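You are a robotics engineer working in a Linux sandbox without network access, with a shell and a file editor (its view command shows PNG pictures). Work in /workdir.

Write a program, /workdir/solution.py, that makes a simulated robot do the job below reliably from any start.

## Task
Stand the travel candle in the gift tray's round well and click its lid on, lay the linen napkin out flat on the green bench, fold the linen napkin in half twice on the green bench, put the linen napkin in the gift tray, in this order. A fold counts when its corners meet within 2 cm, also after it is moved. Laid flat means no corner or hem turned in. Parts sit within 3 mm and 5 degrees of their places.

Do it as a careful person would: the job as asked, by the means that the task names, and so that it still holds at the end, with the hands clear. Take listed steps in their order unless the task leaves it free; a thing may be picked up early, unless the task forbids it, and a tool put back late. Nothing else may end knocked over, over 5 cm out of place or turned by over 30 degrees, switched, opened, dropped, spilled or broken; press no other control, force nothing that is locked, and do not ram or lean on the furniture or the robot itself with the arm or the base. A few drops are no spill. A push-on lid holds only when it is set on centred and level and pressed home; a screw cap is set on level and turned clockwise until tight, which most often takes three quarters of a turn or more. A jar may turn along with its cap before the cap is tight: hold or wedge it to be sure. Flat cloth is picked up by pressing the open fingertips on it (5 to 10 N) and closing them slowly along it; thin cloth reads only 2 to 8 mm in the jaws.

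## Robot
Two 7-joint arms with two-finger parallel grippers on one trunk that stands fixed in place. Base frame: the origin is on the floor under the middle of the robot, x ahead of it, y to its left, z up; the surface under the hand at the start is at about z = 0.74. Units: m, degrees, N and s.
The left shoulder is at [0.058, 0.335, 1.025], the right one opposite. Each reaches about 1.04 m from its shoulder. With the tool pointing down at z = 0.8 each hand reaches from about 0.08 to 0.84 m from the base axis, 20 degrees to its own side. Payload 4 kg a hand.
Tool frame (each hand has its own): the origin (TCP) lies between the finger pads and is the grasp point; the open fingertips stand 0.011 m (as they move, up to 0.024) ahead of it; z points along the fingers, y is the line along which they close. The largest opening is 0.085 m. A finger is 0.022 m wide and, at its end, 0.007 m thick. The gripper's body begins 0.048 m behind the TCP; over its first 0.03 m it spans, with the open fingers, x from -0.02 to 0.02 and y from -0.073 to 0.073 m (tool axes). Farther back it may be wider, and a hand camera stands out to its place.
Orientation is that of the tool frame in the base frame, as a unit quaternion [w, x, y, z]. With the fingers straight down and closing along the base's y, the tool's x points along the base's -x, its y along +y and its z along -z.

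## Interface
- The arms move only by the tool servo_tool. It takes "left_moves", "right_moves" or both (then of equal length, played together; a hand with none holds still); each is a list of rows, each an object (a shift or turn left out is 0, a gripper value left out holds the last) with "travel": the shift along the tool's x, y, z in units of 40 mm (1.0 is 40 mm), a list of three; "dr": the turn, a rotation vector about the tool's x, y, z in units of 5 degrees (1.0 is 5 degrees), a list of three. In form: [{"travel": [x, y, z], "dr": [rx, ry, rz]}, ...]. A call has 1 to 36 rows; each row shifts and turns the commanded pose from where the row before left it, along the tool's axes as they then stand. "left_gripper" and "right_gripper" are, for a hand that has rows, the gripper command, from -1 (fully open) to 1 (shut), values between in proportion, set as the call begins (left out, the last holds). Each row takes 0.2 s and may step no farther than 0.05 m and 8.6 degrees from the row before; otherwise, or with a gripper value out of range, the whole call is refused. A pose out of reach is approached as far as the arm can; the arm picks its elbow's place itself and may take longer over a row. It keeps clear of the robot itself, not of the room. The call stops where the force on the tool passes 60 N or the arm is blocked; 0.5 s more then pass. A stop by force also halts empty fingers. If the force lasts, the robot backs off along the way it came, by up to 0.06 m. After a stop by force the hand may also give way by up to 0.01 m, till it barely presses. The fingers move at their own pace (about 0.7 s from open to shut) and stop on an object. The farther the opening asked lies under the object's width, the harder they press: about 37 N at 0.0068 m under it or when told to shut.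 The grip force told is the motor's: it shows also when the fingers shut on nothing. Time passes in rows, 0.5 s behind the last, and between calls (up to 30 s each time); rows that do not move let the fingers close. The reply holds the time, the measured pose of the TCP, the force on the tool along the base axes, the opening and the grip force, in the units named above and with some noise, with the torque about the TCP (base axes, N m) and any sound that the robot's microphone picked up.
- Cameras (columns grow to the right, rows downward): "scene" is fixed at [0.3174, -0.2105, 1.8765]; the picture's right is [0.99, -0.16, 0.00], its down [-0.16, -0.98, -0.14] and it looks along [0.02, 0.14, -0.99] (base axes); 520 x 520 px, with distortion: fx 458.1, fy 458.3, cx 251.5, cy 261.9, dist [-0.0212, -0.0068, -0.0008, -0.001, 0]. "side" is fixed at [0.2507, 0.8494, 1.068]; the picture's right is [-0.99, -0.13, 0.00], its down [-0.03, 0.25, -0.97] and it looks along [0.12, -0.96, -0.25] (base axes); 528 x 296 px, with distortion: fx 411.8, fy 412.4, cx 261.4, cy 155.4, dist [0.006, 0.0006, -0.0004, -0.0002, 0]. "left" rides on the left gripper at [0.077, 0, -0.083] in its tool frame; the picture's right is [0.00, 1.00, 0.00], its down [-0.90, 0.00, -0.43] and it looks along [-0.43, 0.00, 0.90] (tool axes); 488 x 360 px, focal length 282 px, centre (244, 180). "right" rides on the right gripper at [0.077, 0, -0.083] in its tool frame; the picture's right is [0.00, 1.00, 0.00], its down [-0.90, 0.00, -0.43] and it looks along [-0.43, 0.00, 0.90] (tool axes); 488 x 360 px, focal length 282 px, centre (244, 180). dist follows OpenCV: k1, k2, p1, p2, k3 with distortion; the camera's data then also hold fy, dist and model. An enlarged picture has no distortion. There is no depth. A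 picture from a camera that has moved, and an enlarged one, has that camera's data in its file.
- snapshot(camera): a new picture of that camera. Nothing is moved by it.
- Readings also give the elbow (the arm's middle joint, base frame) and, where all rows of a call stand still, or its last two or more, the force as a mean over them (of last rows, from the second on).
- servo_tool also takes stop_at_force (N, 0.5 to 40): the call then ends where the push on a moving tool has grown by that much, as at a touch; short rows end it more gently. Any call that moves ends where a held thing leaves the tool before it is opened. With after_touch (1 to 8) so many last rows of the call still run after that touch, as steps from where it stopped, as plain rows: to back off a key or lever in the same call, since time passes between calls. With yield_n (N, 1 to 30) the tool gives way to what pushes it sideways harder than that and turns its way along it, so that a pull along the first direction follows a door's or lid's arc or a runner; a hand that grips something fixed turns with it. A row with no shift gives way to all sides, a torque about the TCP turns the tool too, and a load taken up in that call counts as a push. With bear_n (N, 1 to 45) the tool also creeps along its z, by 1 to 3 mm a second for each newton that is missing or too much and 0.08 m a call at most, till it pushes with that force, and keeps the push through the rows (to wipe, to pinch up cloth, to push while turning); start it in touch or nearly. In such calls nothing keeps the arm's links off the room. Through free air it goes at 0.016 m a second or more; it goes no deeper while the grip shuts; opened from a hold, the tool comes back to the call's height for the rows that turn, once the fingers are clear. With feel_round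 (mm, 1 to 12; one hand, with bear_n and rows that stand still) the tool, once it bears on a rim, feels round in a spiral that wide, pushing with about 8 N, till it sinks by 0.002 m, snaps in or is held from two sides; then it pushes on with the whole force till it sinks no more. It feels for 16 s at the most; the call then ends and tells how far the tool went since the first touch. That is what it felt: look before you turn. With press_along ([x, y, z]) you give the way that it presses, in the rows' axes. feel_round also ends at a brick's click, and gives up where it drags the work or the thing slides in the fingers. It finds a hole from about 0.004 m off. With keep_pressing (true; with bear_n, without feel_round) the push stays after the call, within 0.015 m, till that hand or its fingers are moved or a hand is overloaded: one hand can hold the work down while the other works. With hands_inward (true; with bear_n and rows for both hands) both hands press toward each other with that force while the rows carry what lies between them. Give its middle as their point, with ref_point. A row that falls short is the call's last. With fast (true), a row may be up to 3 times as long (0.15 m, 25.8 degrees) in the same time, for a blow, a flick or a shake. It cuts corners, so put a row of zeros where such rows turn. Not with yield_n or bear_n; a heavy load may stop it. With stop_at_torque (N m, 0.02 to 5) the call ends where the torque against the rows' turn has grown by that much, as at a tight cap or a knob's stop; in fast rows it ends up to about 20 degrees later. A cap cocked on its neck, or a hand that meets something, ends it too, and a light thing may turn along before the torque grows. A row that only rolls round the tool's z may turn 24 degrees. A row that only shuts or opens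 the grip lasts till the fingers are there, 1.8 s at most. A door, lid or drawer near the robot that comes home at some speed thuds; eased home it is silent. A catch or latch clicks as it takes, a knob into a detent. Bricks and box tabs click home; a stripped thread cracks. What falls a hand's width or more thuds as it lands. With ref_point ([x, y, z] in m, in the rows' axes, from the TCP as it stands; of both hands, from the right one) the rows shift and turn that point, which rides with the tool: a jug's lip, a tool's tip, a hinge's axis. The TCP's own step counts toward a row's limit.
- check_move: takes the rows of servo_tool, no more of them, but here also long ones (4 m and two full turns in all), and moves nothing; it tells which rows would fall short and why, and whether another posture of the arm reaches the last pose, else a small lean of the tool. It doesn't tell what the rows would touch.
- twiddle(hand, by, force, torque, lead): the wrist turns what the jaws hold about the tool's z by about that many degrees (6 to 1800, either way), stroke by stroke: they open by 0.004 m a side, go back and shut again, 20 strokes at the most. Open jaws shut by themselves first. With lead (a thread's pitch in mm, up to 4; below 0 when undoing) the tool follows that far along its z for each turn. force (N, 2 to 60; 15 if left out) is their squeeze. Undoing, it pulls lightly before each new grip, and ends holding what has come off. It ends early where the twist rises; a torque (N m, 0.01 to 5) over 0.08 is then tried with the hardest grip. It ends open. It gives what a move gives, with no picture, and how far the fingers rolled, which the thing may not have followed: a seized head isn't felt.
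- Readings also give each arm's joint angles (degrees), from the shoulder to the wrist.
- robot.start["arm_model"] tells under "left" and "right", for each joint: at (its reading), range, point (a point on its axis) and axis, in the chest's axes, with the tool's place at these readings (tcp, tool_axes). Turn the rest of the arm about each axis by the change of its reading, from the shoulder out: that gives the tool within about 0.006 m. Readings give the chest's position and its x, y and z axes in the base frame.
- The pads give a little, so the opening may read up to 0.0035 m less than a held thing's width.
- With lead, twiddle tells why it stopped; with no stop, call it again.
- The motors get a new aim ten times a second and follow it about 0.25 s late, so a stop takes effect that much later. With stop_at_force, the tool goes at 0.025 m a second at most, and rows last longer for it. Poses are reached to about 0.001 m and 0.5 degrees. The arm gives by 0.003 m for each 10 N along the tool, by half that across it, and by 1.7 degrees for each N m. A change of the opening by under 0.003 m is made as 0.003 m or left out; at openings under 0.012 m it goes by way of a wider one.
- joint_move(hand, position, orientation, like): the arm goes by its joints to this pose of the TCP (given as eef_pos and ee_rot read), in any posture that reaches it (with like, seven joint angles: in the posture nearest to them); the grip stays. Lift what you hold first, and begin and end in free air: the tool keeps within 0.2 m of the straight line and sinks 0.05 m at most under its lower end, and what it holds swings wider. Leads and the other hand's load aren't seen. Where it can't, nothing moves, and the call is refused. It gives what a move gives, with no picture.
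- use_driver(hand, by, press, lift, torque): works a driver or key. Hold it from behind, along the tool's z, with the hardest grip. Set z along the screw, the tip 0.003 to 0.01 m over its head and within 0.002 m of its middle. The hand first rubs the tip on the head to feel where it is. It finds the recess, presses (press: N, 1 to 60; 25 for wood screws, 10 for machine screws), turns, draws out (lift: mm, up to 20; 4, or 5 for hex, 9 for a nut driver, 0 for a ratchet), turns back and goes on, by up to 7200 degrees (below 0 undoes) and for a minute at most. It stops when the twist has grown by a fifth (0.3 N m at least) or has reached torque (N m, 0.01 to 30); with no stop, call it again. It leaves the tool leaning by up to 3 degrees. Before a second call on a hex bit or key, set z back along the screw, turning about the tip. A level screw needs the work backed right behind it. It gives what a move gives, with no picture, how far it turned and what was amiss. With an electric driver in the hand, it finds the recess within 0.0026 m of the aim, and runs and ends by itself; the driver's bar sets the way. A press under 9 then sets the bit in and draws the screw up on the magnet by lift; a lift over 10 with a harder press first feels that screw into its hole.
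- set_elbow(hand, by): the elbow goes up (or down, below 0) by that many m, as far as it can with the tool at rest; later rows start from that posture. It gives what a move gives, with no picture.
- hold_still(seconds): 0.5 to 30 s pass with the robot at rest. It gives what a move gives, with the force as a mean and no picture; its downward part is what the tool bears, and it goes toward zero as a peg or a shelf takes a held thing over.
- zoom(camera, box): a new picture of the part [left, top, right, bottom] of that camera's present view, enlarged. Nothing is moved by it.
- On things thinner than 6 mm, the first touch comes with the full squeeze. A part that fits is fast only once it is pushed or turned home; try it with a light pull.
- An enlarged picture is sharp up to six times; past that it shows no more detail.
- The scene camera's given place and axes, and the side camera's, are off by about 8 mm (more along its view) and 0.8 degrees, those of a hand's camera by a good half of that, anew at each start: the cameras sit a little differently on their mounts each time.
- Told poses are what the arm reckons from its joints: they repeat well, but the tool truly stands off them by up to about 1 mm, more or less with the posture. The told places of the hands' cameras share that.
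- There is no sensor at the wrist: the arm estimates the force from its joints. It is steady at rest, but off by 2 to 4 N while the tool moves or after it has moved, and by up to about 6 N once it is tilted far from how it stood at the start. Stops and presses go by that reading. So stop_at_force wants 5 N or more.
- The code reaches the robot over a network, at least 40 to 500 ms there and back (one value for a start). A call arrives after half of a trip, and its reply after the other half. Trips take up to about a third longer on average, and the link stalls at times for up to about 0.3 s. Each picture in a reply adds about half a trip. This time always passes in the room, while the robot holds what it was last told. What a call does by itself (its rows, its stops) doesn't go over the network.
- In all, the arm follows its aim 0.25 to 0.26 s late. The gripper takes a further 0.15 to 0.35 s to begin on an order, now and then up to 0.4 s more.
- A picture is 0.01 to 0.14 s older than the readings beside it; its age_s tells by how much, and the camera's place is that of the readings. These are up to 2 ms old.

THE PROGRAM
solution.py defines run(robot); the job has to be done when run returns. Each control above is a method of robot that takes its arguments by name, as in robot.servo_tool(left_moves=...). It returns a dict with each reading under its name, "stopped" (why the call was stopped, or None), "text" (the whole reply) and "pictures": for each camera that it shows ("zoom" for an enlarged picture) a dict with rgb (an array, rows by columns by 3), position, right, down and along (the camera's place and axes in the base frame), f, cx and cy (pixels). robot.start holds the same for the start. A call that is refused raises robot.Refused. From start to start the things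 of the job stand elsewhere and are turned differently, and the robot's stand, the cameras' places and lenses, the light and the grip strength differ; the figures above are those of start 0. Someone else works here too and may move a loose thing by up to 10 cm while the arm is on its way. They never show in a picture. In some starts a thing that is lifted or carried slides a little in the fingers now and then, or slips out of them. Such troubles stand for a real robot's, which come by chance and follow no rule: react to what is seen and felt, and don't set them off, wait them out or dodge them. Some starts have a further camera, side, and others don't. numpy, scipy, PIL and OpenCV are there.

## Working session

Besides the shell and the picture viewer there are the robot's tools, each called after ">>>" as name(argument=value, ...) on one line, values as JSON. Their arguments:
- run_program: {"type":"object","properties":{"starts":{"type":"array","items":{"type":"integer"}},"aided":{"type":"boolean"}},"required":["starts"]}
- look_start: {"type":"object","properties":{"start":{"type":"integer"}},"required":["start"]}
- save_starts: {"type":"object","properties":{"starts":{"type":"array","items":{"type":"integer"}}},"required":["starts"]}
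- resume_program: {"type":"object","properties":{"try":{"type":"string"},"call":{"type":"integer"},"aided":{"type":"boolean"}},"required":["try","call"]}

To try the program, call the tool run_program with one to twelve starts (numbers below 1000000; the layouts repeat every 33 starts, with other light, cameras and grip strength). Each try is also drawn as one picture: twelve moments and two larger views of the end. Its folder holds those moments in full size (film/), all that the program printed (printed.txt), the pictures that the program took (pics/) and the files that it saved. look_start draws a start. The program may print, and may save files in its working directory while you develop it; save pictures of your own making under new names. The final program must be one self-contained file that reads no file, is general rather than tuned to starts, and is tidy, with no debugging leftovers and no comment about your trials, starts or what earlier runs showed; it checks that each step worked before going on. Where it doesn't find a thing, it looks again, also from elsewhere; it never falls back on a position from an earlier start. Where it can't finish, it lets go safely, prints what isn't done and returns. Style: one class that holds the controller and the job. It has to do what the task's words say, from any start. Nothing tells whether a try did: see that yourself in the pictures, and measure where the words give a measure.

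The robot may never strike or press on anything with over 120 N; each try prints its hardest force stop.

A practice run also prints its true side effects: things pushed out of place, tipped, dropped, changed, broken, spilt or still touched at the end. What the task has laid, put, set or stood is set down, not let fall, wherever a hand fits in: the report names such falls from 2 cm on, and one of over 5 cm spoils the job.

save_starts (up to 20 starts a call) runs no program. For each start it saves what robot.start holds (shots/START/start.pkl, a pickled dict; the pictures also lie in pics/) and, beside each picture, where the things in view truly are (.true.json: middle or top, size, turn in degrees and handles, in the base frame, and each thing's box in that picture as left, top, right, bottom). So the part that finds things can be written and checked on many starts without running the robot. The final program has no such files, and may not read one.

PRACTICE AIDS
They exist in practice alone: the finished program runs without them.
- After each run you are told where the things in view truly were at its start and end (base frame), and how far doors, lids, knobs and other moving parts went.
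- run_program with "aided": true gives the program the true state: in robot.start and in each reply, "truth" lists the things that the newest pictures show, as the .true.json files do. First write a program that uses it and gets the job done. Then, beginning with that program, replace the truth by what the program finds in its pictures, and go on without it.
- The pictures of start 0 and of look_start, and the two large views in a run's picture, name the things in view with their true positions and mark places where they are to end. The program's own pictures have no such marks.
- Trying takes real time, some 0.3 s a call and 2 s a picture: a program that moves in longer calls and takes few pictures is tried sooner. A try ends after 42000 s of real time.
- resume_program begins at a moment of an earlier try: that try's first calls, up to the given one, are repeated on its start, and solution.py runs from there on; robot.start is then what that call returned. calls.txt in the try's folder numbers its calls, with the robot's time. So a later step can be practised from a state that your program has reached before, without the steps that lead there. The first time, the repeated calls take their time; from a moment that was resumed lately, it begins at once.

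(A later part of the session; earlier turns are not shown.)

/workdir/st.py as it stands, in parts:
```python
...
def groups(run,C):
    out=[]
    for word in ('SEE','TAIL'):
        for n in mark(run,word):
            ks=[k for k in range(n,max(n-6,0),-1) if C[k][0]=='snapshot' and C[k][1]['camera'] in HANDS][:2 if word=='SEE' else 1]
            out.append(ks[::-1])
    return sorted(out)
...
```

```bash
cd /workdir && cat > an23.py <<'EOF'
# every second fold: pinch data and outcome
import re,glob,sys,numpy as np,ast,itertools
from scipy.spatial.transform import Rotation as R
rows=[]
for f in sorted(sum([glob.glob(f'runs/{a}*/log.txt') for a in sys.argv[1:]],[])):
    L=open(f).read().split('\n'); last=None; cur=None; ori={}
    for l in L:
        m=re.search(r'nap (\[\[.*?\]\]) open',l)
        if m: last=np.array(ast.literal_eval(m[1]))
        if l.startswith('#'): n=int(l.split()[0][1:])
        m=re.match(r'\s+STATE \[(\d+), (\d+)\] h(\d+)',l)
        if m:
            s,lg,h=map(int,m.groups())
            if cur and cur.get('lifted'):
                g=max(np.linalg.norm(a-b) for a in last for b in last)*1e3
                cur['out']=(s,lg,h,round(g)); rows.append(cur)
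            cur=None
            if 160<s<182 and 325<lg<350 and last is not None:
                d=sorted(np.linalg.norm(a-b) for a,b in itertools.combinations(last,2))
                if d[1]<0.03: cur=dict(run=f[5:-8].replace('_start','/'),n=n,c=last,W=[],pre=(round(d[0]*1e3),round(d[1]*1e3)))
        if cur is None: continue
        if 'SPOILT' in l or 'LAYOUT' in l or 'CHOICE' in l: cur['W']=[]; cur.pop('force',None); cur.pop('lifted',None); cur['c']=last
        m=re.search(r"joint_move \{'hand': '(\w+)'.*'orientation': (\[.*?\])",l)
        if m and 'force' not in cur:
            q=ast.literal_eval(m[2]); ori[m[1][0]]=R.from_quat([*q[1:],q[0]]).as_matrix()[:,2]
        st={h:(np.array(ast.literal_eval(p)),float(w),float(g)) for h,p,w,g in re.findall(r'\| ([lr]) (\[.*?\]) F\[.*?\] w(\S+) g(\S+)',l)}
        m=re.search(r"'bear_n': (\d+)",l)
        if m and len(st)==2 and 'force' not in cur and st['r'][1]>0.03:
            cur.update(force=int(m[1]),open=st['r'][1],p={h:st[h][0] for h in st},lean={h:np.degrees(np.arcsin(ori[h][0])) for h in ori})
        elif 'force' in cur and not cur.get('lifted') and st:
            if len(st)==2 and st['r'][0][2]>0.84 and st['r'][1]<0.02: cur['lifted']=(st['l'][1],st['r'][1])
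            elif 'r' in st: cur['W']=(st['r'][1],st['r'][2]); cur['q']=st['r'][0]
for r in rows:
    c=r['c'][np.argsort(r['c'][:,1])]; hem=c[:,0].mean()
    if np.linalg.norm((r['p']['l']-r['p']['r'])[:2])>0.2: continue
    print('%-7s#%-4d o%2.0f F%2d lean r%3.0f l%3.0f'%(r['run'],r['n'],r['open']*1e3,r['force'],r['lean'].get('r',0),r['lean'].get('l',0)),
      'tcp-hem %4.1f>%4.1f y%+4.1f'%((r['p']['r'][0]-hem)*1e3,(r['q'][0]-hem)*1e3,(r['p']['r'][1]-c[:,1].mean())*1e3),'span %3.0f'%((r['p']['l']-r['p']['r'])[0]*1e3),'pre%-8s'%(r['pre'],),'W %4.1f/%2.0f > l%.1f r%.1f'%(r['W'][0]*1e3,r['W'][1],r['lifted'][0]*1e3,r['lifted'][1]*1e3),r['out'],'OK' if r['out'][3]<=20 else 'so' if r['out'][3]<60 else '--')
EOF
python an23.py 01 02
```

```text
013/27 #210  o46 F 8 lean r  0 l  0 tcp-hem 65.8>68.5 y-135.6 span -63 pre(4, 8)   W  4.0/ 9 > l3.2 r3.6 (172, 184, 16, 22) so
013/3  #190  o46 F 8 lean r  0 l  0 tcp-hem 57.3>58.8 y-131.3 span -62 pre(8, 25)  W  3.6/ 8 > l2.8 r3.6 (171, 172, 12, 22) so
013/3  #333  o47 F 8 lean r  0 l  0 tcp-hem 61.3>64.1 y-129.4 span -57 pre(5, 7)   W  3.6/14 > l3.2 r3.2 (172, 177, 18, 17) OK
013/4  #254  o47 F 8 lean r  0 l  0 tcp-hem 66.1>66.4 y-133.1 span -64 pre(7, 8)   W  3.6/12 > l2.5 r3.6 (193, 215, 52, 98) --
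013/7  #213  o47 F 8 lean r  0 l  0 tcp-hem 71.4>71.5 y-136.2 span -64 pre(10, 15) W  4.6/ 6 > l3.0 r4.6 (169, 180, 15, 67) --
013/9  #247  o48 F15 lean r  0 l  0 tcp-hem 63.4>63.6 y-136.5 span -60 pre(3, 9)   W  3.3/17 > l2.4 r3.3 (186, 201, 49, 104) --
017/33 #346  o46 F 8 lean r 12 l -9 tcp-hem  5.9> 6.6 y-1.2 span 134 pre(5, 10)  W  2.0/29 > l2.8 r2.0 (193, 205, 41, 120) --
017/35 #331  o46 F 8 lean r 12 l -9 tcp-hem  5.8> 6.3 y+1.6 span 137 pre(5, 7)   W  2.5/11 > l2.9 r2.2 (185, 195, 39, 121) --
017/37 #367  o47 F 8 lean r 12 l -9 tcp-hem  8.9> 8.8 y+1.4 span 137 pre(4, 7)   W  2.1/25 > l3.3 r2.1 (205, 222, 54, 128) --
017/38 #184  o47 F 8 lean r 12 l -9 tcp-hem  4.7> 5.2 y+1.9 span 133 pre(3, 7)   W  2.2/42 > l1.5 r1.9 (229, 237, 80, 212) --
017/38 #410  o46 F 8 lean r 12 l -9 tcp-hem  6.1> 7.6 y+1.0 span 122 pre(6, 6)   W  5.9/ 6 > l1.9 r3.3 (174, 174, 12, 16) OK
017/39 #211  o46 F 8 lean r 12 l -9 tcp-hem  5.2> 6.4 y+3.9 span 133 pre(4, 17)  W  4.3/ 5 > l2.8 r3.2 (169, 171, 9, 18) OK
017/39 #425  o47 F 8 lean r 12 l -9 tcp-hem  2.1> 2.7 y+5.7 span 130 pre(8, 21)  W  2.8/ 9 > l2.8 r2.4 (176, 197, 31, 70) --
017/41 #309  o46 F 8 lean r 12 l -9 tcp-hem  2.0> 2.5 y-4.1 span 136 pre(3, 19)  W  2.5/ 4 > l1.9 r2.5 (192, 290, 95, 230) --
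017/42 #253  o46 F 8 lean r 12 l -9 tcp-hem  5.6> 6.2 y+2.4 span 136 pre(2, 3)   W  3.6/35 > l2.4 r3.6 (172, 173, 8, 13) OK
017/44 #162  o46 F 8 lean r 12 l -9 tcp-hem  8.6> 9.2 y+0.2 span 133 pre(4, 4)   W  2.4/10 > l2.7 r2.4 (170, 171, 10, 17) OK
017/46 #178  o47 F 8 lean r 12 l -9 tcp-hem  7.0> 7.4 y+0.5 span 133 pre(4, 4)   W  4.4/ 5 > l3.1 r2.0 (211, 217, 52, 159) --
017/46 #380  o47 F 8 lean r 12 l -9 tcp-hem  5.5> 6.4 y+1.4 span 137 pre(2, 4)   W  4.8/ 4 > l3.7 r2.0 (197, 211, 61, 99) --
019/1  #520  o81 F 8 lean r  0 l -4 tcp-hem  9.8> 9.8 y+2.4 span 132 pre(6, 9)   W  3.2/25 > l3.2 r2.7 (171, 185, 17, 22) so
019/14 #193  o81 F 8 lean r 12 l -9 tcp-hem  8.3> 8.1 y-0.5 span 133 pre(4, 6)   W  5.9/ 6 > l3.2 r2.7 (172, 177, 12, 26) so
019/14 #444  o81 F 8 lean r 12 l -9 tcp-hem  7.3> 6.6 y-1.0 span 118 pre(3, 4)   W  4.3/23 > l3.5 r3.2 (181, 205, 41, 47) so
019/15 #222  o82 F 8 lean r  0 l -9 tcp-hem  9.3> 8.4 y+0.4 span 133 pre(1, 3)   W  4.8/21 > l3.1 r4.8 (176, 185, 27, 47) so
019/15 #462  o82 F 8 lean r 12 l -9 tcp-hem  8.1> 7.1 y-0.0 span 116 pre(1, 2)   W  4.3/13 > l3.1 r3.6 (170, 170, 7, 18) OK
019/19 #250  o81 F 8 lean r 12 l -9 tcp-hem  7.6> 6.9 y-0.4 span 132 pre(3, 7)   W  8.2/36 > l3.7 r3.1 (170, 190, 27, 45) so
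019/19 #468  o81 F 8 lean r 12 l -9 tcp-hem  6.0> 5.4 y-0.8 span 134 pre(1, 4)   W  3.1/13 > l2.7 r3.1 (180, 186, 23, 28) so
019/2  #556  o80 F 8 lean r  0 l -9 tcp-hem  7.6> 7.3 y-1.3 span 132 pre(2, 3)   W  2.7/29 > l4.0 r2.7 (168, 185, 21, 38) so
019/20 #311  o82 F 8 lean r  0 l -9 tcp-hem  7.7> 6.5 y+2.6 span 132 pre(7, 14)  W  3.3/23 > l3.3 r3.3 (171, 173, 13, 15) OK
019/20 #529  o81 F 8 lean r 12 l -9 tcp-hem  8.4> 7.1 y+0.6 span 129 pre(4, 4)   W  4.4/23 > l3.0 r3.7 (171, 172, 18, 12) OK
019/22 #191  o80 F 8 lean r 12 l -9 tcp-hem  8.4> 6.6 y+0.8 span 131 pre(5, 5)   W  3.6/36 > l3.1 r3.6 (181, 187, 20, 44) so
019/22 #401  o81 F 8 lean r 12 l -9 tcp-hem  5.2> 3.5 y+0.7 span 130 pre(5, 7)   W  3.1/36 > l2.8 r3.1 (174, 181, 16, 29) so
019/22 #606  o81 F 8 lean r 12 l -9 tcp-hem  8.0> 7.5 y+0.5 span 131 pre(4, 13)  W  8.4/24 > l2.8 r8.1 (169, 178, 29, 24) so
019/25 #332  o81 F 8 lean r 12 l -9 tcp-hem  9.9> 9.4 y-0.2 span 131 pre(2, 11)  W 13.7/25 > l3.2 r13.7 (156, 177, 27, 85) --
019/31 #386  o81 F 8 lean r 12 l -9 tcp-hem  8.6> 7.4 y+0.5 span 130 pre(7, 9)   W  2.8/36 > l3.2 r2.8 (175, 185, 22, 42) so
019/7  #289  o81 F 8 lean r 12 l -9 tcp-hem  8.4> 8.0 y+1.8 span 133 pre(1, 9)   W  4.9/13 > l4.2 r4.6 (163, 171, 12, 13) OK
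020/66 #584  o50 F25 lean r 12 l -9 tcp-hem 17.6>18.9 y-1.8 span 115 pre(6, 6)   W  3.9/29 > l2.0 r3.1 (174, 178, 17, 26) so
020/72 #584  o47 F25 lean r  0 l -9 tcp-hem 21.0>22.0 y+2.8 span 116 pre(3, 9)   W  3.7/27 > l3.9 r3.7 (171, 175, 11, 12) OK
020/75 #573  o48 F25 lean r 12 l -9 tcp-hem 19.1>22.5 y+1.8 span 124 pre(10, 14) W  2.7/44 > l2.3 r2.7 (176, 177, 13, 24) so
020/82 #570  o49 F25 lean r 12 l -6 tcp-hem 22.4>24.2 y+1.7 span 117 pre(10, 10) W 10.4/20 > l2.4 r10.4 (170, 185, 22, 29) so
020/87 #544  o48 F25 lean r 12 l -9 tcp-hem 18.0>21.6 y+2.4 span 123 pre(5, 11)  W  7.6/ 8 > l3.2 r2.0 (177, 210, 45, 85) --
021/32 #205  o48 F20 lean r  3 l-18 tcp-hem 14.8>17.6 y+1.6 span 130 pre(3, 5)   W  4.7/10 > l2.5 r2.2 (181, 212, 44, 153) --
021/32 #342  o47 F20 lean r  3 l-18 tcp-hem 12.5>14.9 y+1.0 span 131 pre(1, 17)  W  4.7/12 > l1.4 r2.2 (225, 234, 86, 212) --
021/32 #645  o48 F20 lean r  3 l-18 tcp-hem 14.2>15.5 y+3.5 span 129 pre(4, 6)   W  2.2/28 > l2.5 r2.2 (195, 210, 46, 111) --
021/68 #227  o48 F20 lean r  3 l-18 tcp-hem 14.8>17.6 y+2.1 span 132 pre(4, 7)   W  2.0/15 > l2.8 r2.0 (210, 234, 66, 144) --
021/68 #402  o48 F20 lean r  3 l-18 tcp-hem 13.8>17.1 y+1.5 span 132 pre(5, 6)   W  2.0/16 > l2.0 r2.0 (208, 246, 85, 228) --
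021/68 #512  o48 F20 lean r  3 l-18 tcp-hem 14.1>17.4 y+2.8 span 129 pre(3, 4)   W  3.2/10 > l2.0 r2.8 (174, 180, 20, 18) OK
021/70 #222  o47 F20 lean r  3 l-18 tcp-hem 14.1>17.1 y+1.0 span 132 pre(3, 4)   W  5.3/ 8 > l1.5 r1.9 (172, 196, 31, 42) so
021/70 #633  o47 F20 lean r  3 l-18 tcp-hem 14.3>17.4 y+3.7 span 132 pre(4, 10)  W  1.9/44 > l1.5 r1.9 (218, 232, 68, 182) --
021/73 #491  o48 F20 lean r  0 l-15 tcp-hem 16.6>19.8 y-1.1 span 130 pre(6, 7)   W  2.9/11 > l3.5 r2.9 (164, 173, 8, 59) so
021/78 #215  o48 F20 lean r  3 l-18 tcp-hem 16.6>20.3 y+2.2 span 132 pre(2, 4)   W  2.4/ 7 > l1.6 r2.4 (218, 230, 64, 142) --
021/78 #336  o47 F20 lean r  3 l-18 tcp-hem 14.5>16.8 y+2.8 span 131 pre(4, 9)   W  3.6/32 > l2.8 r3.2 (172, 174, 9, 12) OK
021/83 #181  o48 F20 lean r  0 l-15 tcp-hem 14.5>17.3 y+1.1 span 127 pre(5, 7)   W  1.9/39 > l1.5 r1.9 (226, 227, 69, 192) --
021/84 #239  o47 F20 lean r  0 l-13 tcp-hem 15.5>16.3 y+2.1 span 131 pre(3, 4)   W  1.9/28 > l2.9 r1.9 (200, 219, 53, 107) --
021/89 #214  o48 F20 lean r  3 l-18 tcp-hem 15.6>18.3 y-1.7 span 132 pre(2, 2)   W  6.8/ 9 > l3.6 r2.4 (171, 171, 8, 25) so
021/89 #390  o48 F20 lean r  3 l-18 tcp-hem 11.6>14.8 y+0.3 span 130 pre(1, 7)   W  2.4/34 > l2.0 r2.4 (175, 175, 20, 22) so
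021/89 #504  o48 F20 lean r  3 l-18 tcp-hem 14.6>17.1 y+0.8 span 131 pre(5, 5)   W  3.6/34 > l2.4 r3.6 (174, 177, 11, 15) OK
021/90 #192  o48 F20 lean r  0 l-18 tcp-hem 14.1>16.1 y+1.0 span 132 pre(5, 5)   W  2.3/20 > l4.4 r2.3 (171, 171, 8, 12) OK
021/90 #363  o48 F20 lean r  3 l-18 tcp-hem 13.2>16.5 y+2.6 span 131 pre(4, 5)   W  2.1/20 > l2.1 r2.1 (219, 261, 96, 252) --
021/90 #524  o48 F20 lean r  3 l-18 tcp-hem 13.9>17.2 y+1.0 span 131 pre(4, 5)   W  3.1/20 > l2.9 r2.1 (202, 215, 55, 120) --
021/90 #665  o47 F20 lean r  3 l-18 tcp-hem 14.6>17.5 y+0.7 span 131 pre(10, 15) W  2.3/ 5 > l3.1 r2.3 (203, 228, 60, 128) --
021/96 #201  o47 F20 lean r  0 l-18 tcp-hem 16.5>18.8 y+0.2 span 130 pre(4, 5)   W  4.0/10 > l2.1 r2.5 (227, 259, 103, 252) --
021/96 #359  o47 F20 lean r  3 l-18 tcp-hem 14.4>16.1 y+1.8 span 129 pre(3, 6)   W  2.1/26 > l2.9 r2.1 (211, 213, 50, 127) --
021/96 #618  o48 F20 lean r  3 l-18 tcp-hem 16.6>17.8 y+1.4 span 130 pre(3, 8)   W  2.1/15 > l2.5 r2.1 (208, 222, 60, 136) --
```

```bash
cd /workdir && ls -ld --time-style=full-iso runs/* | awk '{print $7,$9}' | cut -c1-8,19- | awk '{split($2,a,"_"); if(a[1]!=p){printf "\n%s %s",$1,$2; p=a[1]} else printf " %s",substr(a[2],6)}'; echo; cat state.py src/x_state.py src/x_e1.py src/x_exp.py | head -120; ls runs/021_start32
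```

```text
21:28:57 runs/003_start0
21:48:01 runs/004_start0 11 12 2 3 4 8 9
22:04:01 runs/005_start1 10 15 17 2 20 21 26 40 45 49 63
22:34:18 runs/006_start1 13 14 16 19 22 23 26 28 40 5 6
23:06:58 runs/007_start34 35 38 39 46 47 49 52 55 56 59 61
00:04:00 runs/008_start0 10 12 13 16 2 22 24 28 30 4 6
00:48:54 runs/009_start0 10 12 14 16 2 22 24 28 30 4 6
01:43:12 runs/010_start30
02:54:14 runs/011_start0 10 12 14 16 2 22 24 28 30 4 6
04:36:05 runs/012_start0 1 10 13 19 24 27 3 4 5 7 9
07:47:58 runs/013_start0 1 2 26 27 3 4 5 6 7 8 9
10:22:49 runs/014_start10 11 12 13 14 15 16 17 18 19 20 21
14:17:08 runs/015_start0
14:18:22 runs/016_start1
15:36:33 runs/017_start33 34 35 36 37 38 39 40 41 42 44 46
17:40:07 runs/018_start0 10 11 12 13 2 3 4 5 6 8 9
19:52:49 runs/019_start1 14 15 19 2 20 22 25 26 29 31 7
23:00:16 runs/020_start66 69 71 72 74 75 76 77 79 82 87 93
03:23:44 runs/021_start32 67 68 70 73 78 83 84 89 90 94 96
from cv import *
S={}
for run in sys.argv[1:]:
    C=load(run); t=open(f'runs/{run}/log.txt').read()
    mats={}
    for n,kw,r in C:
        if n=='snapshot' and kw['camera'] in HANDS and kw['camera'] not in mats: mats[kw['camera']]=make_view(r['pictures'][kw['camera']],kw['camera'])['mat'].tolist()
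    front=float(t[t.index('front',t.index('mount '))+6:].split()[0])
    well=eval([l for l in t.split('\n') if ' well ' in l and ' at ' in l][-1].split('well')[1])
    tr=[o for n,kw,r in C for o in r.get('truth') or [] if o['name']=='gift tray' and 'top' in o][-1]
    ax=unit(np.array(well)-np.array(tr['top'][:2] if not np.isscalar(tr['top']) else tr['centre'][:2]))
    S[run]={'mount':{h:m.tolist() for h,m in mounts(run).items()},'mat':mats,'front':front,'well':well,'axis':ax.tolist()}
open('src/x_state.py','w').write('\n\nSTATE = '+repr(S)+'\n')
print({k:(v['front'],v['well'],v['axis']) for k,v in S.items()})


STATE = {'009_start30': {'mount': {'left': [0.00244708, -0.0035429, -0.0075715, -0.00557123, 0.00115765, 0.00288711], 'right': [0.00350862, -0.00188573, 0.00016479, 0.00085986, -0.00174426, 0.00264749]}, 'mat': {'left': [4.211667060852051, 4.447056293487549, 4.217188358306885], 'right': [4.119084358215332, 4.392451763153076, 4.1895856857299805]}, 'front': 0.36, 'well': [0.4388, -0.3337], 'axis': [-0.9999587955776508, 0.009077838228009567]}, '009_start16': {'mount': {'left': [-0.00372121, -0.00245479, -0.00198952, 0.00117701, -0.00487463, -0.00485684], 'right': [-0.00547284, -0.00011513, -0.00086302, -0.00322732, -0.00352521, 0.00797034]}, 'mat': {'left': [4.4467387199401855, 4.622908115386963, 4.351202011108398], 'right': [4.354713439941406, 4.572255611419678, 4.3355584144592285]}, 'front': 0.412, 'well': [0.4881, -0.4869], 'axis': [-0.9999128436893374, -0.013202462842319343]}, '009_start22': {'mount': {'left': [-0.00274593, 0.00443597, 0.0034869, -0.00796768, -0.00035597, 0.00810909], 'right': [0.00210854, -0.00026796, -0.00818587, -0.00561581, 0.00280296, -0.00387952]}, 'mat': {'left': [4.320110321044922, 4.460298538208008, 4.180666923522949], 'right': [4.292818069458008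, 4.476770401000977, 4.213137626647949]}, 'front': 0.356, 'well': [0.4372, -0.3345], 'axis': [-0.9999940383152708, 0.0034530180881052206]}}


def run(robot):
    job = resumed(robot, '009_start30')
    c = corners(robot)
    op = 0.046
    # A: closing along x, cameras outside
    spots = {h: c[i] + [0.0075 + 0.0035 + op / 2, -SIDE[h] * 0.008] for i, h in enumerate(HANDS)}
    yaw = {h: SIDE[h] * 270 for h in HANDS}
    def to(*steps, **kw):
        job.move({h: [job.touching(h, spots[h] + [dx, SIDE[h] * dy], yaw[h], z) for dx, dy, z in steps] for h in HANDS}, 0.02, **kw)
    job.go({h: job.touching(h, spots[h], yaw[h], 0.006, op) for h in HANDS}, op)
    job.hold(HANDS, 5, bear_n=8); shots(robot, 'A pressed', ['left'])
    job.hold(HANDS, 2, bear_n=8, width=0); shots(robot, 'A closed')
    to((0, 0, 0.05)); shots(robot, 'A lifted')
    to((-0.05, 0, 0.05), (-0.08, 0, 0.02)); shots(robot, 'A pulled')
    to((-0.07, 0, 0.002)); shots(robot, 'A down')
    job.hold(HANDS, 4, bear_n=6)
    job.move({h: shifted(job.at(h), (-0.015, 0)) for h in HANDS}, rows=4, bear_n=6, width=op); shots(robot, 'A open')
    to((-0.085, 0, 0.08)); shots(robot, 'A off')
    c = corners(robot)
    # C: closing along y
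    spots = {h: c[i] + [0.006, -SIDE[h] * (0.0075 + 0.0035 + op / 2)] for i, h in enumerate(HANDS)}
    yaw = {h: SIDE[h] * 180 for h in HANDS}
    job.go({h: job.touching(h, spots[h], yaw[h], 0.006, op) for h in HANDS}, op)
    job.hold(HANDS, 5, bear_n=8); shots(robot, 'C pressed', ['left'])
    job.hold(HANDS, 2, bear_n=8, width=0); shots(robot, 'C closed')
    to((0.01, 0, 0.05)); shots(robot, 'C lifted')
    to((0.13, 0, 0.13), (0.16, 0, 0.13)); shots(robot, 'C apex'); robot.snapshot(camera='scene'); robot.snapshot(camera='side')
    to((0.27, 0, 0.04), (0.30, 0, 0.01)); shots(robot, 'C down'); robot.snapshot(camera='scene')
    job.hold(HANDS, width=op); shots(robot, 'C open')
    to((0.30, 0, 0.1)); shots(robot, 'C off'); robot.snapshot(camera='scene')


def resumed(robot, run):
    import json
    job = GiftPacker(robot)
    S = STATE[run]
    job.mount = {h: np.array(S['mount'][h]) for h in HANDS}
    job.mat = {h: np.array(S['mat'][h]) for h in HANDS}
    job.front, job.well = S['front'], np.array(S['well'])
    job.tray_axis = np.array(S['axis'])
    job.compartment = job.well + (COMPARTMENT_OFFSET - WELL_OFFSET) * job.tray_axis
    job.now = robot.hold_still(seconds=0.5)
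    robot.parts = False
    note('mount', job.mount, 'front', job.front)
    note('VARIANT')
    return job


def corners(robot):
    robot.snapshot(camera='scene')
    c = np.array(robot.thing('linen napkin')['own_corners'])[:, :2]
    return np.array(sorted(c, key=lambda p: (heading(p - c.mean(0)) - 90) % 360))


def shots(robot, tag, hands=HANDS):
    for h in hands:
        robot.zoom(camera=h, box=[122, 130, 366, 310])
    note('SHOT', tag)
calls.pkl
calls.txt
film
film.png
log.txt
pics
printed.txt
solution.py
```

```bash
cd /workdir && cat src/d_job.py; cat build.sh final.sh
```

```text
# ---------------------------------------------------------------------- controller and job

class GiftPacker:
    """Moves the two arms and does the job step by step; a step that can't be done raises RuntimeError."""

    def __init__(self, robot):
        self.robot, self.now = robot, robot.start
        self.mat = dict.fromkeys(HANDS)
        self.mount = dict.fromkeys(HANDS, np.zeros(6))
        self.front = self.well = self.tray = self.tray_axis = self.napkin = None
        # The way along x in which the napkin was last laid out, and where the hands then let it go.
        self.laid, self.held = 0, []
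        self.clicked = False

    # ------------------------------------------------------------------------------ moving

    def at(self, hand):
        """The hand's measured pose."""
        position, (w, x, y, z) = self.now[hand + '_eef_pos'], self.now[hand + '_ee_rot']
        tool = Rotation.from_quat([x, y, z, w]).as_matrix()
        lean = unit(tool[:2, 2]) * math.degrees(math.atan2(length(tool[:2, 2]), -tool[2, 2]))
        yaw = -heading((axes(pose(position, 0, 0, lean)).T @ tool)[:2, 0])
        wound = heading(position - SHOULDER[hand]) + SIDE[hand] * (180 - self.now[hand + '_joint angles'][6])
        return pose(position, position[2], wound + wrap(yaw - wound), lean)

    def width(self, hand):
        return self.now[hand + '_width']

    def is_at(self, hand, p):
        miss = self.at(hand) - p
        return length(miss[:3]) < 0.004 and abs(wrap(miss[3])) + length(miss[4:]) < 4

    def move(self, paths, step=0.048, turn=8.3, width=None, rows=1, **options):
        """Takes the hands together through their waypoints, and tells what stopped them, if anything."""
        ways = [np.vstack([self.at(hand), path]) for hand, path in paths.items()]
        ways = np.array([np.pad(w, ((0, max(map(len, ways)) - len(w)), (0, 0)), 'edge') for w in ways])
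        legs = np.diff(ways, axis=1)
        need = np.maximum(np.linalg.norm(legs[..., :3], axis=2) / step,
                          (np.abs(legs[..., 3]) + np.linalg.norm(legs[..., 4:], axis=2)) / turn).max(0)
        knots = np.append(0, np.cumsum(need + 1e-6))
        count, moves = max(rows, math.ceil(knots[-1] - 1e-3)), {}
        for hand, way in zip(paths, ways):
            way = np.column_stack([np.interp(np.linspace(0, knots[-1], count + 1), knots, c) for c in way.T])
            moves[hand] = [{'travel': (axes(a).T @ (b - a)[:3] / 0.04).tolist(),
                            'dr': (Rotation.from_matrix(axes(a).T @ axes(b)).as_rotvec(degrees=True) / 5).tolist()}
                           for a, b in zip(way, way[1:])]
            if width is not None:
                options[hand + '_gripper'] = float(np.clip(1 - 2 * width / WIDEST, -1, 1))
        for k in range(0, count, 36):
            self.now = self.robot.servo_tool(**{h + '_moves': m[k:k + 36] for h, m in moves.items()}, **options)
            self.clicked |= 'snap' in self.now['text'] or 'click' in self.now['text']
            if self.now['stopped']:
                return self.now['stopped']
        return None

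    def hold(self, hands, rows=1, **options):
        return self.move({hand: self.at(hand) for hand in hands}, rows=rows, **options)

    def try_go(self, targets, width=None):
        """Takes empty hands to their poses, a long way through free air; tells whether they got there."""
        far = [h for h, p in targets.items() if length((p - self.at(h))[:2]) > 0.07 or abs((p - self.at(h))[3]) > 30]
        low = [h for h in far if self.at(h)[2] < FREE_AIR - 0.01]
        if low:
            self.move({hand: lifted(hand, self.at(hand)) for hand in low})
        for hand in far:
            p = lifted(hand, targets[hand])
            x, y, z, w = Rotation.from_matrix(axes(p)).as_quat()
            with contextlib.suppress(self.robot.Refused):
                self.now = self.robot.joint_move(hand=hand, position=p[:3].tolist(), orientation=[w, x, y, z],
                                                 like=elbow_up(hand, p))
        if not all(self.is_at(h, p) and (width is None or abs(self.width(h) - width) < 0.003) for h, p in targets.items()):
            self.move({h: [lifted(h, p) if h in far else p, p] for h, p in targets.items()}, width=width)
        return all(self.is_at(hand, p) for hand, p in targets.items())

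    def go(self, targets, width=None):
        if not (self.try_go(targets, width) or self.try_go(targets, width)):
            raise RuntimeError(f'the {" or ".join(targets)} hand does not get where it should')

    # ----------------------------------------------------------------------------- looking

    def look(self, hand):
        picture = self.robot.snapshot(camera=hand)['pictures'][hand]
        view = remount(make_view(picture, hand, self.mat[hand]), self.mount[hand])
        self.mat[hand] = view['mat']
        return view

    def calibrate(self):
        """Finds the bench's front edge and how the cameras sit on the hands, from views of the mat."""
        self.go({hand: pose((0.36, SIDE[hand] * 0.22), 1.1, SIDE[hand] * 10) for hand in reversed(HANDS)}, WIDEST)
        views = [self.look(hand) for hand in HANDS]
        x = min(find_front(views) + 0.2, 0.58)
        for yaw, z in ((190, 0.92), (100, 0.92), (10, 0.9), (10, 1.0)):
            self.go({hand: pose((x, SIDE[hand] * 0.23), z, SIDE[hand] * yaw) for hand in HANDS}, WIDEST)
            views += [self.look(hand) for hand in HANDS]
        self.mount = mount_errors(views)
        self.front = find_front([remount(view, self.mount[view['hand']]) for view in views])

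    def survey(self, finder):
        """Looks over the bench from one place after another till finder, given a view, finds something."""
        for ahead, aside, z in ((0.05, 0.25, 1.1), (0.0, 0.4, 1.05), (0.15, 0.15, 1.05), (0.2, 0.35, 1.0)):
            self.go({h: reaching(h, (max(self.front + ahead, 0.3), SIDE[h] * min(aside, 0.3 + 0.1 * SIDE[h])), z, SIDE[h] * 15)
                     for h in HANDS}, WIDEST)
            for hand in HANDS:
                found = finder(self.look(hand))
                if found is not None:
                    return found
        return None

    def inspect(self, hand, kind, guess, yaw):
        """Looks closely at a round thing from just above, and gives the middle of its top or None."""
        target = reaching(hand, guess[:2] + 0.05 * toward(yaw), max(guess[2] + 0.07, 0.845), yaw)
        self.go({hand: target}, 0.076)
        return spot_round(self.look(hand), kind, guess, 0.014)

    def locate_tray(self):
        """Finds the tray's well and compartment."""
        middle = self.tray
        for z in (1.1, 1.12, 1.15, 1.08):
            if middle is None:
                middle = self.survey(lambda view: find_tray(view)[0] if view['hand'] == 'right' else None)
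            if middle is None:
                break
            self.go({'right': reaching('right', middle + [0, 0.015], z, -90)})
            view = self.look('right')
            middle, axis = find_tray(view)
            if axis is None:
                continue
            if self.tray_axis is None:
                self.tray_axis = max(axis, -axis, key=lambda way: fit_round(
                    view, 'well', np.append(middle + WELL_OFFSET * way, TRAY_TOP), 0.012)[1])
            self.tray_axis = axis * np.sign(self.tray_axis @ axis)
            self.tray, self.well = middle, middle + WELL_OFFSET * self.tray_axis
            return
        raise RuntimeError('the gift tray is not found')

    # ---------------------------------------------------------------------- candle and lid

    def room_map(self, view):
        """Points of the bench and how far each lies from the nearest thing on it that the view shows."""
        points = grid((self.front, -0.7), (self.front + 0.6, 0.75), 2 * CELL, BENCH + 0.01)
        return points[..., :2], depth(~shrink(bench_map([view], points)[1], 1)) * 2 * CELL

    def roomy_yaw(self, hand, top, view):
        """The yaw at which the open fingers have most room beside a part."""
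        points, room = self.room_map(view)

        def cost(turn):
            fingers = [top[:2] + reach * toward(SIDE[hand] * turn + 90) for reach in (-0.06, 0.06)]
            free = min(0.02, *(room.flat[np.linalg.norm(points - f, axis=2).argmin()] for f in fingers))
            uneven = abs(axes(reaching(hand, top, BENCH + 0.025, SIDE[hand] * turn))[2, 1])
            return turn / 8000 + uneven / 2 - free

        return SIDE[hand] * min(range(20, 171, 15), key=cost)

    def relay_spot(self, view):
        """A bare place near the bench's front that both hands reach."""
        points, room = self.room_map(view)
        far = np.max([np.linalg.norm(points - SHOULDER[hand][:2], axis=2) for hand in HANDS], 0)
        inside = np.minimum(points[..., 0] - self.front, points[..., 1] - self.well[1] - TRAY_SIZE[1] / 2)
        score = np.minimum(np.minimum(room, inside), 0.09) - 0.1 * far - (far > 0.65)
        return points.reshape(-1, 2)[score.argmax()]

    def route(self, start, end, view):
        """Points of a short way over the bench from start to end that keeps off what lies between."""
        points, room = self.room_map(view)
        room[np.linalg.norm(points - start, axis=2) < 0.05] = 1
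        room[points[..., 1] < self.well[1] + TRAY_SIZE[1]] = 1

        def cost(way):
            cells = np.clip((way - points[0, 0]) / (2 * CELL), 0, np.array(room.shape) - 1).astype(int)
            crowded = np.clip(0.05 - room[tuple(cells.T)], 0, None)
            return np.linalg.norm(np.diff(way, axis=0), axis=1) @ (1 + 200 * crowded[1:])

        low, high = np.minimum(start, end), np.maximum(start, end) + 0.02
        vias = [(start + end) / 2, *grid((self.front + 0.03, low[1]), high, 0.02, 0)[..., :2].reshape(-1, 2)]
        return min((np.vstack([np.linspace(start, via, 25), np.linspace(via, end, 25)]) for via in vias), key=cost)

    def holds(self, hand, kind):
        return abs(self.width(hand) - ROUND[kind]['width']) < 0.004 and self.now[hand + '_grasp_force'] > 5

    def let_go(self, hand):
        for _ in range(2):
            if self.width(hand) < 0.07:
                self.hold([hand], width=0.076)
        self.move({hand: lifted(hand, self.at(hand))})

    def pick(self, hand, kind, guess, yaw):
        """Grips the candle or lid by its sides, and gives the middle of its top in the tool's axes, or None."""
        shape = ROUND[kind]
        top = self.inspect(hand, kind, guess, yaw)
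        if top is None:
            return None
        grip = reaching(hand, top, top[2] - shape['height'] + shape['tips'] + tip_ahead(shape['width']), yaw)
        self.move({hand: shifted(grip, z=top[2] + 0.035 - grip[2])})
        self.move({hand: grip}, 0.005, stop_at_force=12)
        between = spot_round(self.look(hand), kind, top, 0.008)
        if self.is_at(hand, grip) and between is not None and length(between - top) < 0.005:
            self.hold([hand], width=shape['width'] - 0.008)
            if self.holds(hand, kind):
                return axes(grip).T @ (top - self.at(hand)[:3]) * [1, 0, 1]
        self.let_go(hand)
        return None

    def carry(self, hand, kind, held, way, yaw):
        """Carries the held part low along the way, and higher near the well; tells whether it got there."""
        here, lift = self.at(hand), held[2] + ROUND[kind]['height']
        feet = np.interp(np.linalg.norm(way - self.well, axis=1), [0.08, 0.14], [ROUND[kind]['over'], TRAY_TOP + 0.008])
        path = [pose(xy, foot + lift, turn, turned(here[4:], turn - here[3]))
                for xy, foot, turn in zip(way, feet, np.interp(range(len(way)), [10, 40], [here[3], yaw]))]
        self.move({hand: path}, 0.035)
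        return self.holds(hand, kind) and self.is_at(hand, path[-1])

    def set_down(self, hand, kind, held, xy, floor, rim):
        """Lowers the held part onto the floor at xy; where it lands on a rim instead, feels round for the way in."""
        p, tool = self.at(hand), axes(self.at(hand))
        seen = fit_round(self.look(hand), kind, p[:3] + tool @ held, 0.012, [tool[:, 2], np.zeros(3)])[0]
        slid = (seen - p[:3]) @ tool[:, 2] - held[2]
        foot = tool @ (held + [0, 0, slid if 0.0045 < abs(slid) < 0.011 else 0]) - [0, 0, ROUND[kind]['height']]
        down = pose(xy - foot[:2], floor - foot[2], p[3], p[4:])
        misses = grid_around((0, 0), 0.006, 0.0003, 0)[..., :2]
        belief = np.exp(-(misses ** 2).sum(-1) / (2 * 0.0015 ** 2))
        for _ in range(12):
            aim = shifted(down, misses.reshape(-1, 2)[blur(belief, 3).argmax()])
            over = shifted(aim, z=rim - floor + 0.006)
            self.move({hand: [pose(self.at(hand), max(over[2], self.at(hand)[2]), p[3], p[4:]),
                              pose(over, max(over[2], self.at(hand)[2]), p[3], p[4:]), over]}, 0.02, rows=2)
            self.move({hand: shifted(aim, z=-0.008)}, 0.002, stop_at_force=6)
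            if not self.holds(hand, kind):
                return False
            if rim == floor or self.at(hand)[2] - down[2] < (rim - floor) / 2:
                return True
            belief[np.linalg.norm(misses - (self.at(hand) - down)[:2], axis=-1) < 0.0012] *= 0.1
        return False

    def transfer(self, hand, kind, top, view, to_well):
        """Takes the candle or lid from where it is to the well, or to a place where the right hand gets it."""
        shape, yaw = ROUND[kind], SIDE[hand] * 70
        held = self.pick(hand, kind, top, self.roomy_yaw(hand, top, view))
        if held is None:
            return False
        if to_well and self.carry(hand, kind, held, self.route(top[:2], self.well + 0.06 * toward(yaw), view), yaw):
            self.move({hand: shifted(self.at(hand), z=max(0.0, 0.835 - self.at(hand)[2]))})
            seat = spot_round(self.look(hand), shape['seat'], np.append(self.well, shape['rim']), 0.012)
            if seat is not None:
                self.well = seat[:2]
                if self.set_down(hand, kind, held, self.well, shape['floor'], shape['rim']):
                    self.let_go(hand)
                    return True
        if self.holds(hand, kind):
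            spot = self.relay_spot(view)
            self.carry(hand, kind, held, self.route(self.at(hand)[:2], spot, view), yaw)
            if self.holds(hand, kind):
                self.set_down(hand, kind, held, self.at(hand)[:2], BENCH, BENCH)
        self.let_go(hand)
        return False

    def bring(self, kind):
        """Finds the candle or lid and sets it in its place at the well, by way of the left hand if need be."""
        def finder(view):
            top = find_round(view, kind)
            return None if top is None else (top, view)

        for _ in range(8):
            found = self.survey(finder)
            if found is None:
                break
            top, view = found
            if length((top - SHOULDER['right'])[:2]) > 0.66:
                self.transfer('left', kind, top, view, False)
                continue
            self.go({'left': pose((0.3, 0.5), 1.05, 40)})
            if not self.transfer('right', kind, top, view, True):
                self.locate_tray()
                continue
            top = self.inspect('right', kind, np.append(self.well, ROUND[kind]['floor'] + ROUND[kind]['height']), -70)
            if top is not None and length(top[:2] - self.well) < 0.005:
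                self.well = top[:2] if kind == 'candle' else self.well
                return
            if top is not None:
                self.transfer('right', kind, top, view, False)
        raise RuntimeError(f'the {kind} does not get to its place')

    def stand_candle(self):
        self.calibrate()
        self.locate_tray()
        self.bring('candle')

    def close_candle(self):
        """Sets the lid on the candle and presses it home with the shut fingertips."""
        self.clicked = False
        self.bring('lid')
        seated = pose(self.well, ROUND['lid']['floor'] + ROUND['lid']['height'] + tip_ahead(0), -70)
        self.go({'right': shifted(seated, z=0.025)}, 0)
        self.hold(['right'], width=0)
        for deeper in (0.0, 0.0015, 0.003):
            self.move({'right': shifted(seated, z=-0.005)}, 0.003, stop_at_force=8)
            self.hold(['right'], 8, bear_n=45)
            if deeper and not self.clicked:
                self.move({'right': shifted(self.at('right'), z=-deeper)}, rows=3)
            home = self.clicked or deeper == 0.003 and self.at('right')[2] < seated[2]
            self.move({'right': shifted(seated, z=0.03)})
            if home:
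                return
        raise RuntimeError('the lid does not click on')

#!/bin/bash
# build.sh [extra...] : development build
cd /workdir; cat src/a_head.py src/b_see.py $(ls src/c_cloth.py 2>/dev/null) src/d_job.py $(ls src/e_job.py 2>/dev/null) ${1:-src/x_run.py} src/dev.py > solution.py; python -c "import ast;ast.parse(open('solution.py').read())"
#!/bin/bash
cd /workdir; cat src/a_head.py src/b_see.py src/c_cloth.py src/d_job.py src/e_job.py src/x_run.py > solution.py; python -c "import ast;ast.parse(open('solution.py').read())"
```

```bash
cd /workdir && ls -la --time-style=full-iso runs/010_start30 runs/009_start30 | cut -c24-; head -c 1500 runs/010_start30/log.txt; echo; head -5 runs/010_start30/calls.txt; wc -l runs/010_start30/calls.txt; cat runs/010_start30/printed.txt | head; grep -c . runs/009_start30/log.txt; tail -12 runs/009_start30/log.txt | cut -c1-250; pip list 2>/dev/null | head -40
```

```text
ent     4096 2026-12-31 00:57:21.849918203 +0000 .
ent     4096 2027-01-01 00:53:09.772345779 +0000 ..
ent 12517130 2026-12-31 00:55:07.677924229 +0000 calls.pkl
ent     3640 1970-01-01 00:00:00.000000000 +0000 calls.txt
ent     4096 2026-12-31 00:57:21.817918205 +0000 film
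ent   949051 1970-01-01 00:00:00.000000000 +0000 film.png
ent    35364 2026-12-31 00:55:07.677924229 +0000 log.txt
ent     4096 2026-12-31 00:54:21.042759292 +0000 pics
ent        0 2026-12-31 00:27:00.914358731 +0000 printed.txt
ent    49970 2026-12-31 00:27:00.347527546 +0000 solution.py



ent    4096 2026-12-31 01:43:12.361794681 +0000 .
ent    4096 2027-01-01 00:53:09.772345779 +0000 ..
ent 7622281 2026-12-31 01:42:32.521796470 +0000 calls.pkl
ent    4534 1970-01-01 00:00:00.000000000 +0000 calls.txt
ent    4096 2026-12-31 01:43:12.353794681 +0000 film
ent  957586 1970-01-01 00:00:00.000000000 +0000 film.png
ent   11236 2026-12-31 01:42:32.521796470 +0000 log.txt
ent    4096 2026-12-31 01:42:32.492638891 +0000 pics
ent       0 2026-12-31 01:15:30.894843151 +0000 printed.txt
ent   48398 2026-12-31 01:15:30.380720475 +0000 solution.py
#1 hold_still {'seconds': 0.5} real 3 t=357.7 || stops so far: 1, the hardest at 87 N
    mount {'left': array([ 0.00244708, -0.0035429 , -0.0075715 , -0.00557123,  0.00115765,
        0.00288711]), 'right': array([ 0.00350862, -0.00188573,  0.00016479,  0.00085986, -0.00174426,
        0.00264749])} front 0.36
    VARIANT
#2 snapshot {'camera': 'scene'} real 2 nap [[0.656, -0.103, 0.765], [0.586, -0.158, 0.741], [0.508, 0.126, 0.741], [0.615, 0.068, 0.741]] open 0.5 top 0.779
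#3 servo_tool {'left_moves': 7, 'right_moves': 7, 'left_gripper': -0.082, 'right_gripper': -0.082} real 8 t=360.7 | l [0.5422, 0.1176, 0.7664] F[0.3, 0.4, 2.2] w0.0459 g0.2 | r [0.6208, -0.149, 0.7665] F[0.2, 0.4, -0.7] w0.0465 g0.0 || stops so far: 1, the hardest at 87 N
#4 servo_tool {'left_moves': 5, 'right_moves': 5, 'bear_n': 8} real 15 t=363.2 | l [0.5421, 0.1175, 0.7628] F[-0.1, -0.9, 7.0] w0.0465 g0.4 | r [0.6217, -0.1487, 0.7631] F[-0.5, -0.7, 8.4] w0.0468 g1.6 || stops so far: 1, the hardest at 87 N
#5 zoom {'camera': 'left', 'box': [122, 130, 366, 310]} real 3 nap [[0.665, -0.106, 0.77], [0.596, -0.155, 0.74], [0.506, 0.122, 0.74], [0.614, 0.063, 0.741]] open 0.52 top 0.776
    SHOT A pressed
#6 servo_tool {'left_moves': 2, 'right_moves': 2, 'bear_n': 8, 'left_gripper': 1.0, 'right_gripper': 1.0} real 56 t=369.8 | l [0.5424, 0.117, 0.7653] F[-2.2, 0.2, 9.2] w0.0019 g9.0 | r [0.6232, -0.1483, 0.7658] F[0.0, 0.1, 7.9] w0.004 g8.5 || stops so far: 1, the hardest at 87 N
#7 zoom {'camera': 'left'
1 1.8 s joint_move
2 4.8 s joint_move
3 5.2 s snapshot
4 5.8 s snapshot
5 16.1 s joint_move
215 runs/010_start30/calls.txt
201
#161 joint_move {'hand': 'right', 'position': [0.555, -0.15, 1.06], 'orientation': [0.0, 0.737, -0.676, 0.0], 'like': [0.417, 35.0, -30.0, 85.0, 20.0, 65.0, -105.417]} real 5 t=374.5 | r [0.555, -0.1506, 1.0593] F[-0.3, 0.9, 0.2] w0.0484 g0.0
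#162 servo_tool {'left_moves': 1, 'right_moves': 1, 'left_gripper': -1.0, 'right_gripper': -1.0} real 5 t=376.8 | l [0.5543, 0.1497, 1.0613] F[-0.9, 1.0, 1.3] w0.0853 g0.2 | r [0.5544, -0.1491, 1.0603] F[-0.7, 0.6, 0.2] w0.0853 g0.0
#163 snapshot {'camera': 'left'} real 2 nap [[0.674, -0.164, 0.741], [0.404, -0.161, 0.741], [0.405, 0.174, 0.741], [0.677, 0.16, 0.741]] open 0.9 top 0.754
#164 snapshot {'camera': 'right'} real 2 nap [[0.674, -0.164, 0.741], [0.404, -0.161, 0.741], [0.405, 0.174, 0.741], [0.677, 0.16, 0.741]] open 0.9 top 0.754
    SEE
    FLAT [0.3104, 0.3367, 0.3104, 0.3367]
#165 joint_move {'hand': 'left', 'position': [0.43, 0.164, 0.89], 'orientation': [0.0, 0.712, 0.702, 0.0], 'like': [4.614, 35.0, -30.0, 85.0, 20.0, 65.0, -113.776]} real 8 t=381.2 | l [0.43, 0.1645, 0.89] F[0.6, 1.0, 1.9] w0.0853 g0.0
#166 joint_move {'hand': 'right', 'position': [0.431, -0.152, 0.89], 'orientation': [0.0, -0.702, 0.712, 0.0], 'like': [6.092, 35.0, -30.0, 85.0, 20.0, 65.0, -116.93]} real 7 t=384.1 | r [0.4317, -0.1523, 0.8905] F[-0.9, 0.0, 0.1] w0.0853 g0.1
#167 servo_tool {'left_moves': 3, 'right_moves': 3, 'left_gripper': 0.247, 'right_gripper': 0.247} real 6 t=386.1 | l [0.4298, 0.1642, 0.7691] F[-0.7, 0.6, 1.3] w0.0325 g0.1 | r [0.4303, -0.1526, 0.7687] F[-1.3, 0.2, 0.1] w0.0316 g0.1
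#168 servo_tool {'left_moves': 5, 'right_moves': 5, 'bear_n': 8} real 11 t=387.9 | l [0.4296, 0.1642, 0.7646] F[-0.7, 0.8, 7.2] w0.0325 g0.2 | r [0.4311, -0.1524, 0.7648] F[-3.2, -0.9, 6.9] w0.0319 g0.4
#169 servo_tool {'left_moves': 2, 'right_moves': 2, 'bear_n': 8, 'left_gripper': 1.0, 'right_gripper': 1.0} real 15 t=389.8 | l [0.43, 0.1638, 0.7651] F[-0.2, 0.1, 8.0] w0.0 g18.3 | r [0.4319, -0.152, 0.7653] F[-1.4, 0.7, 6.1] w0.0 g20.1
    EMPTY fold1
```

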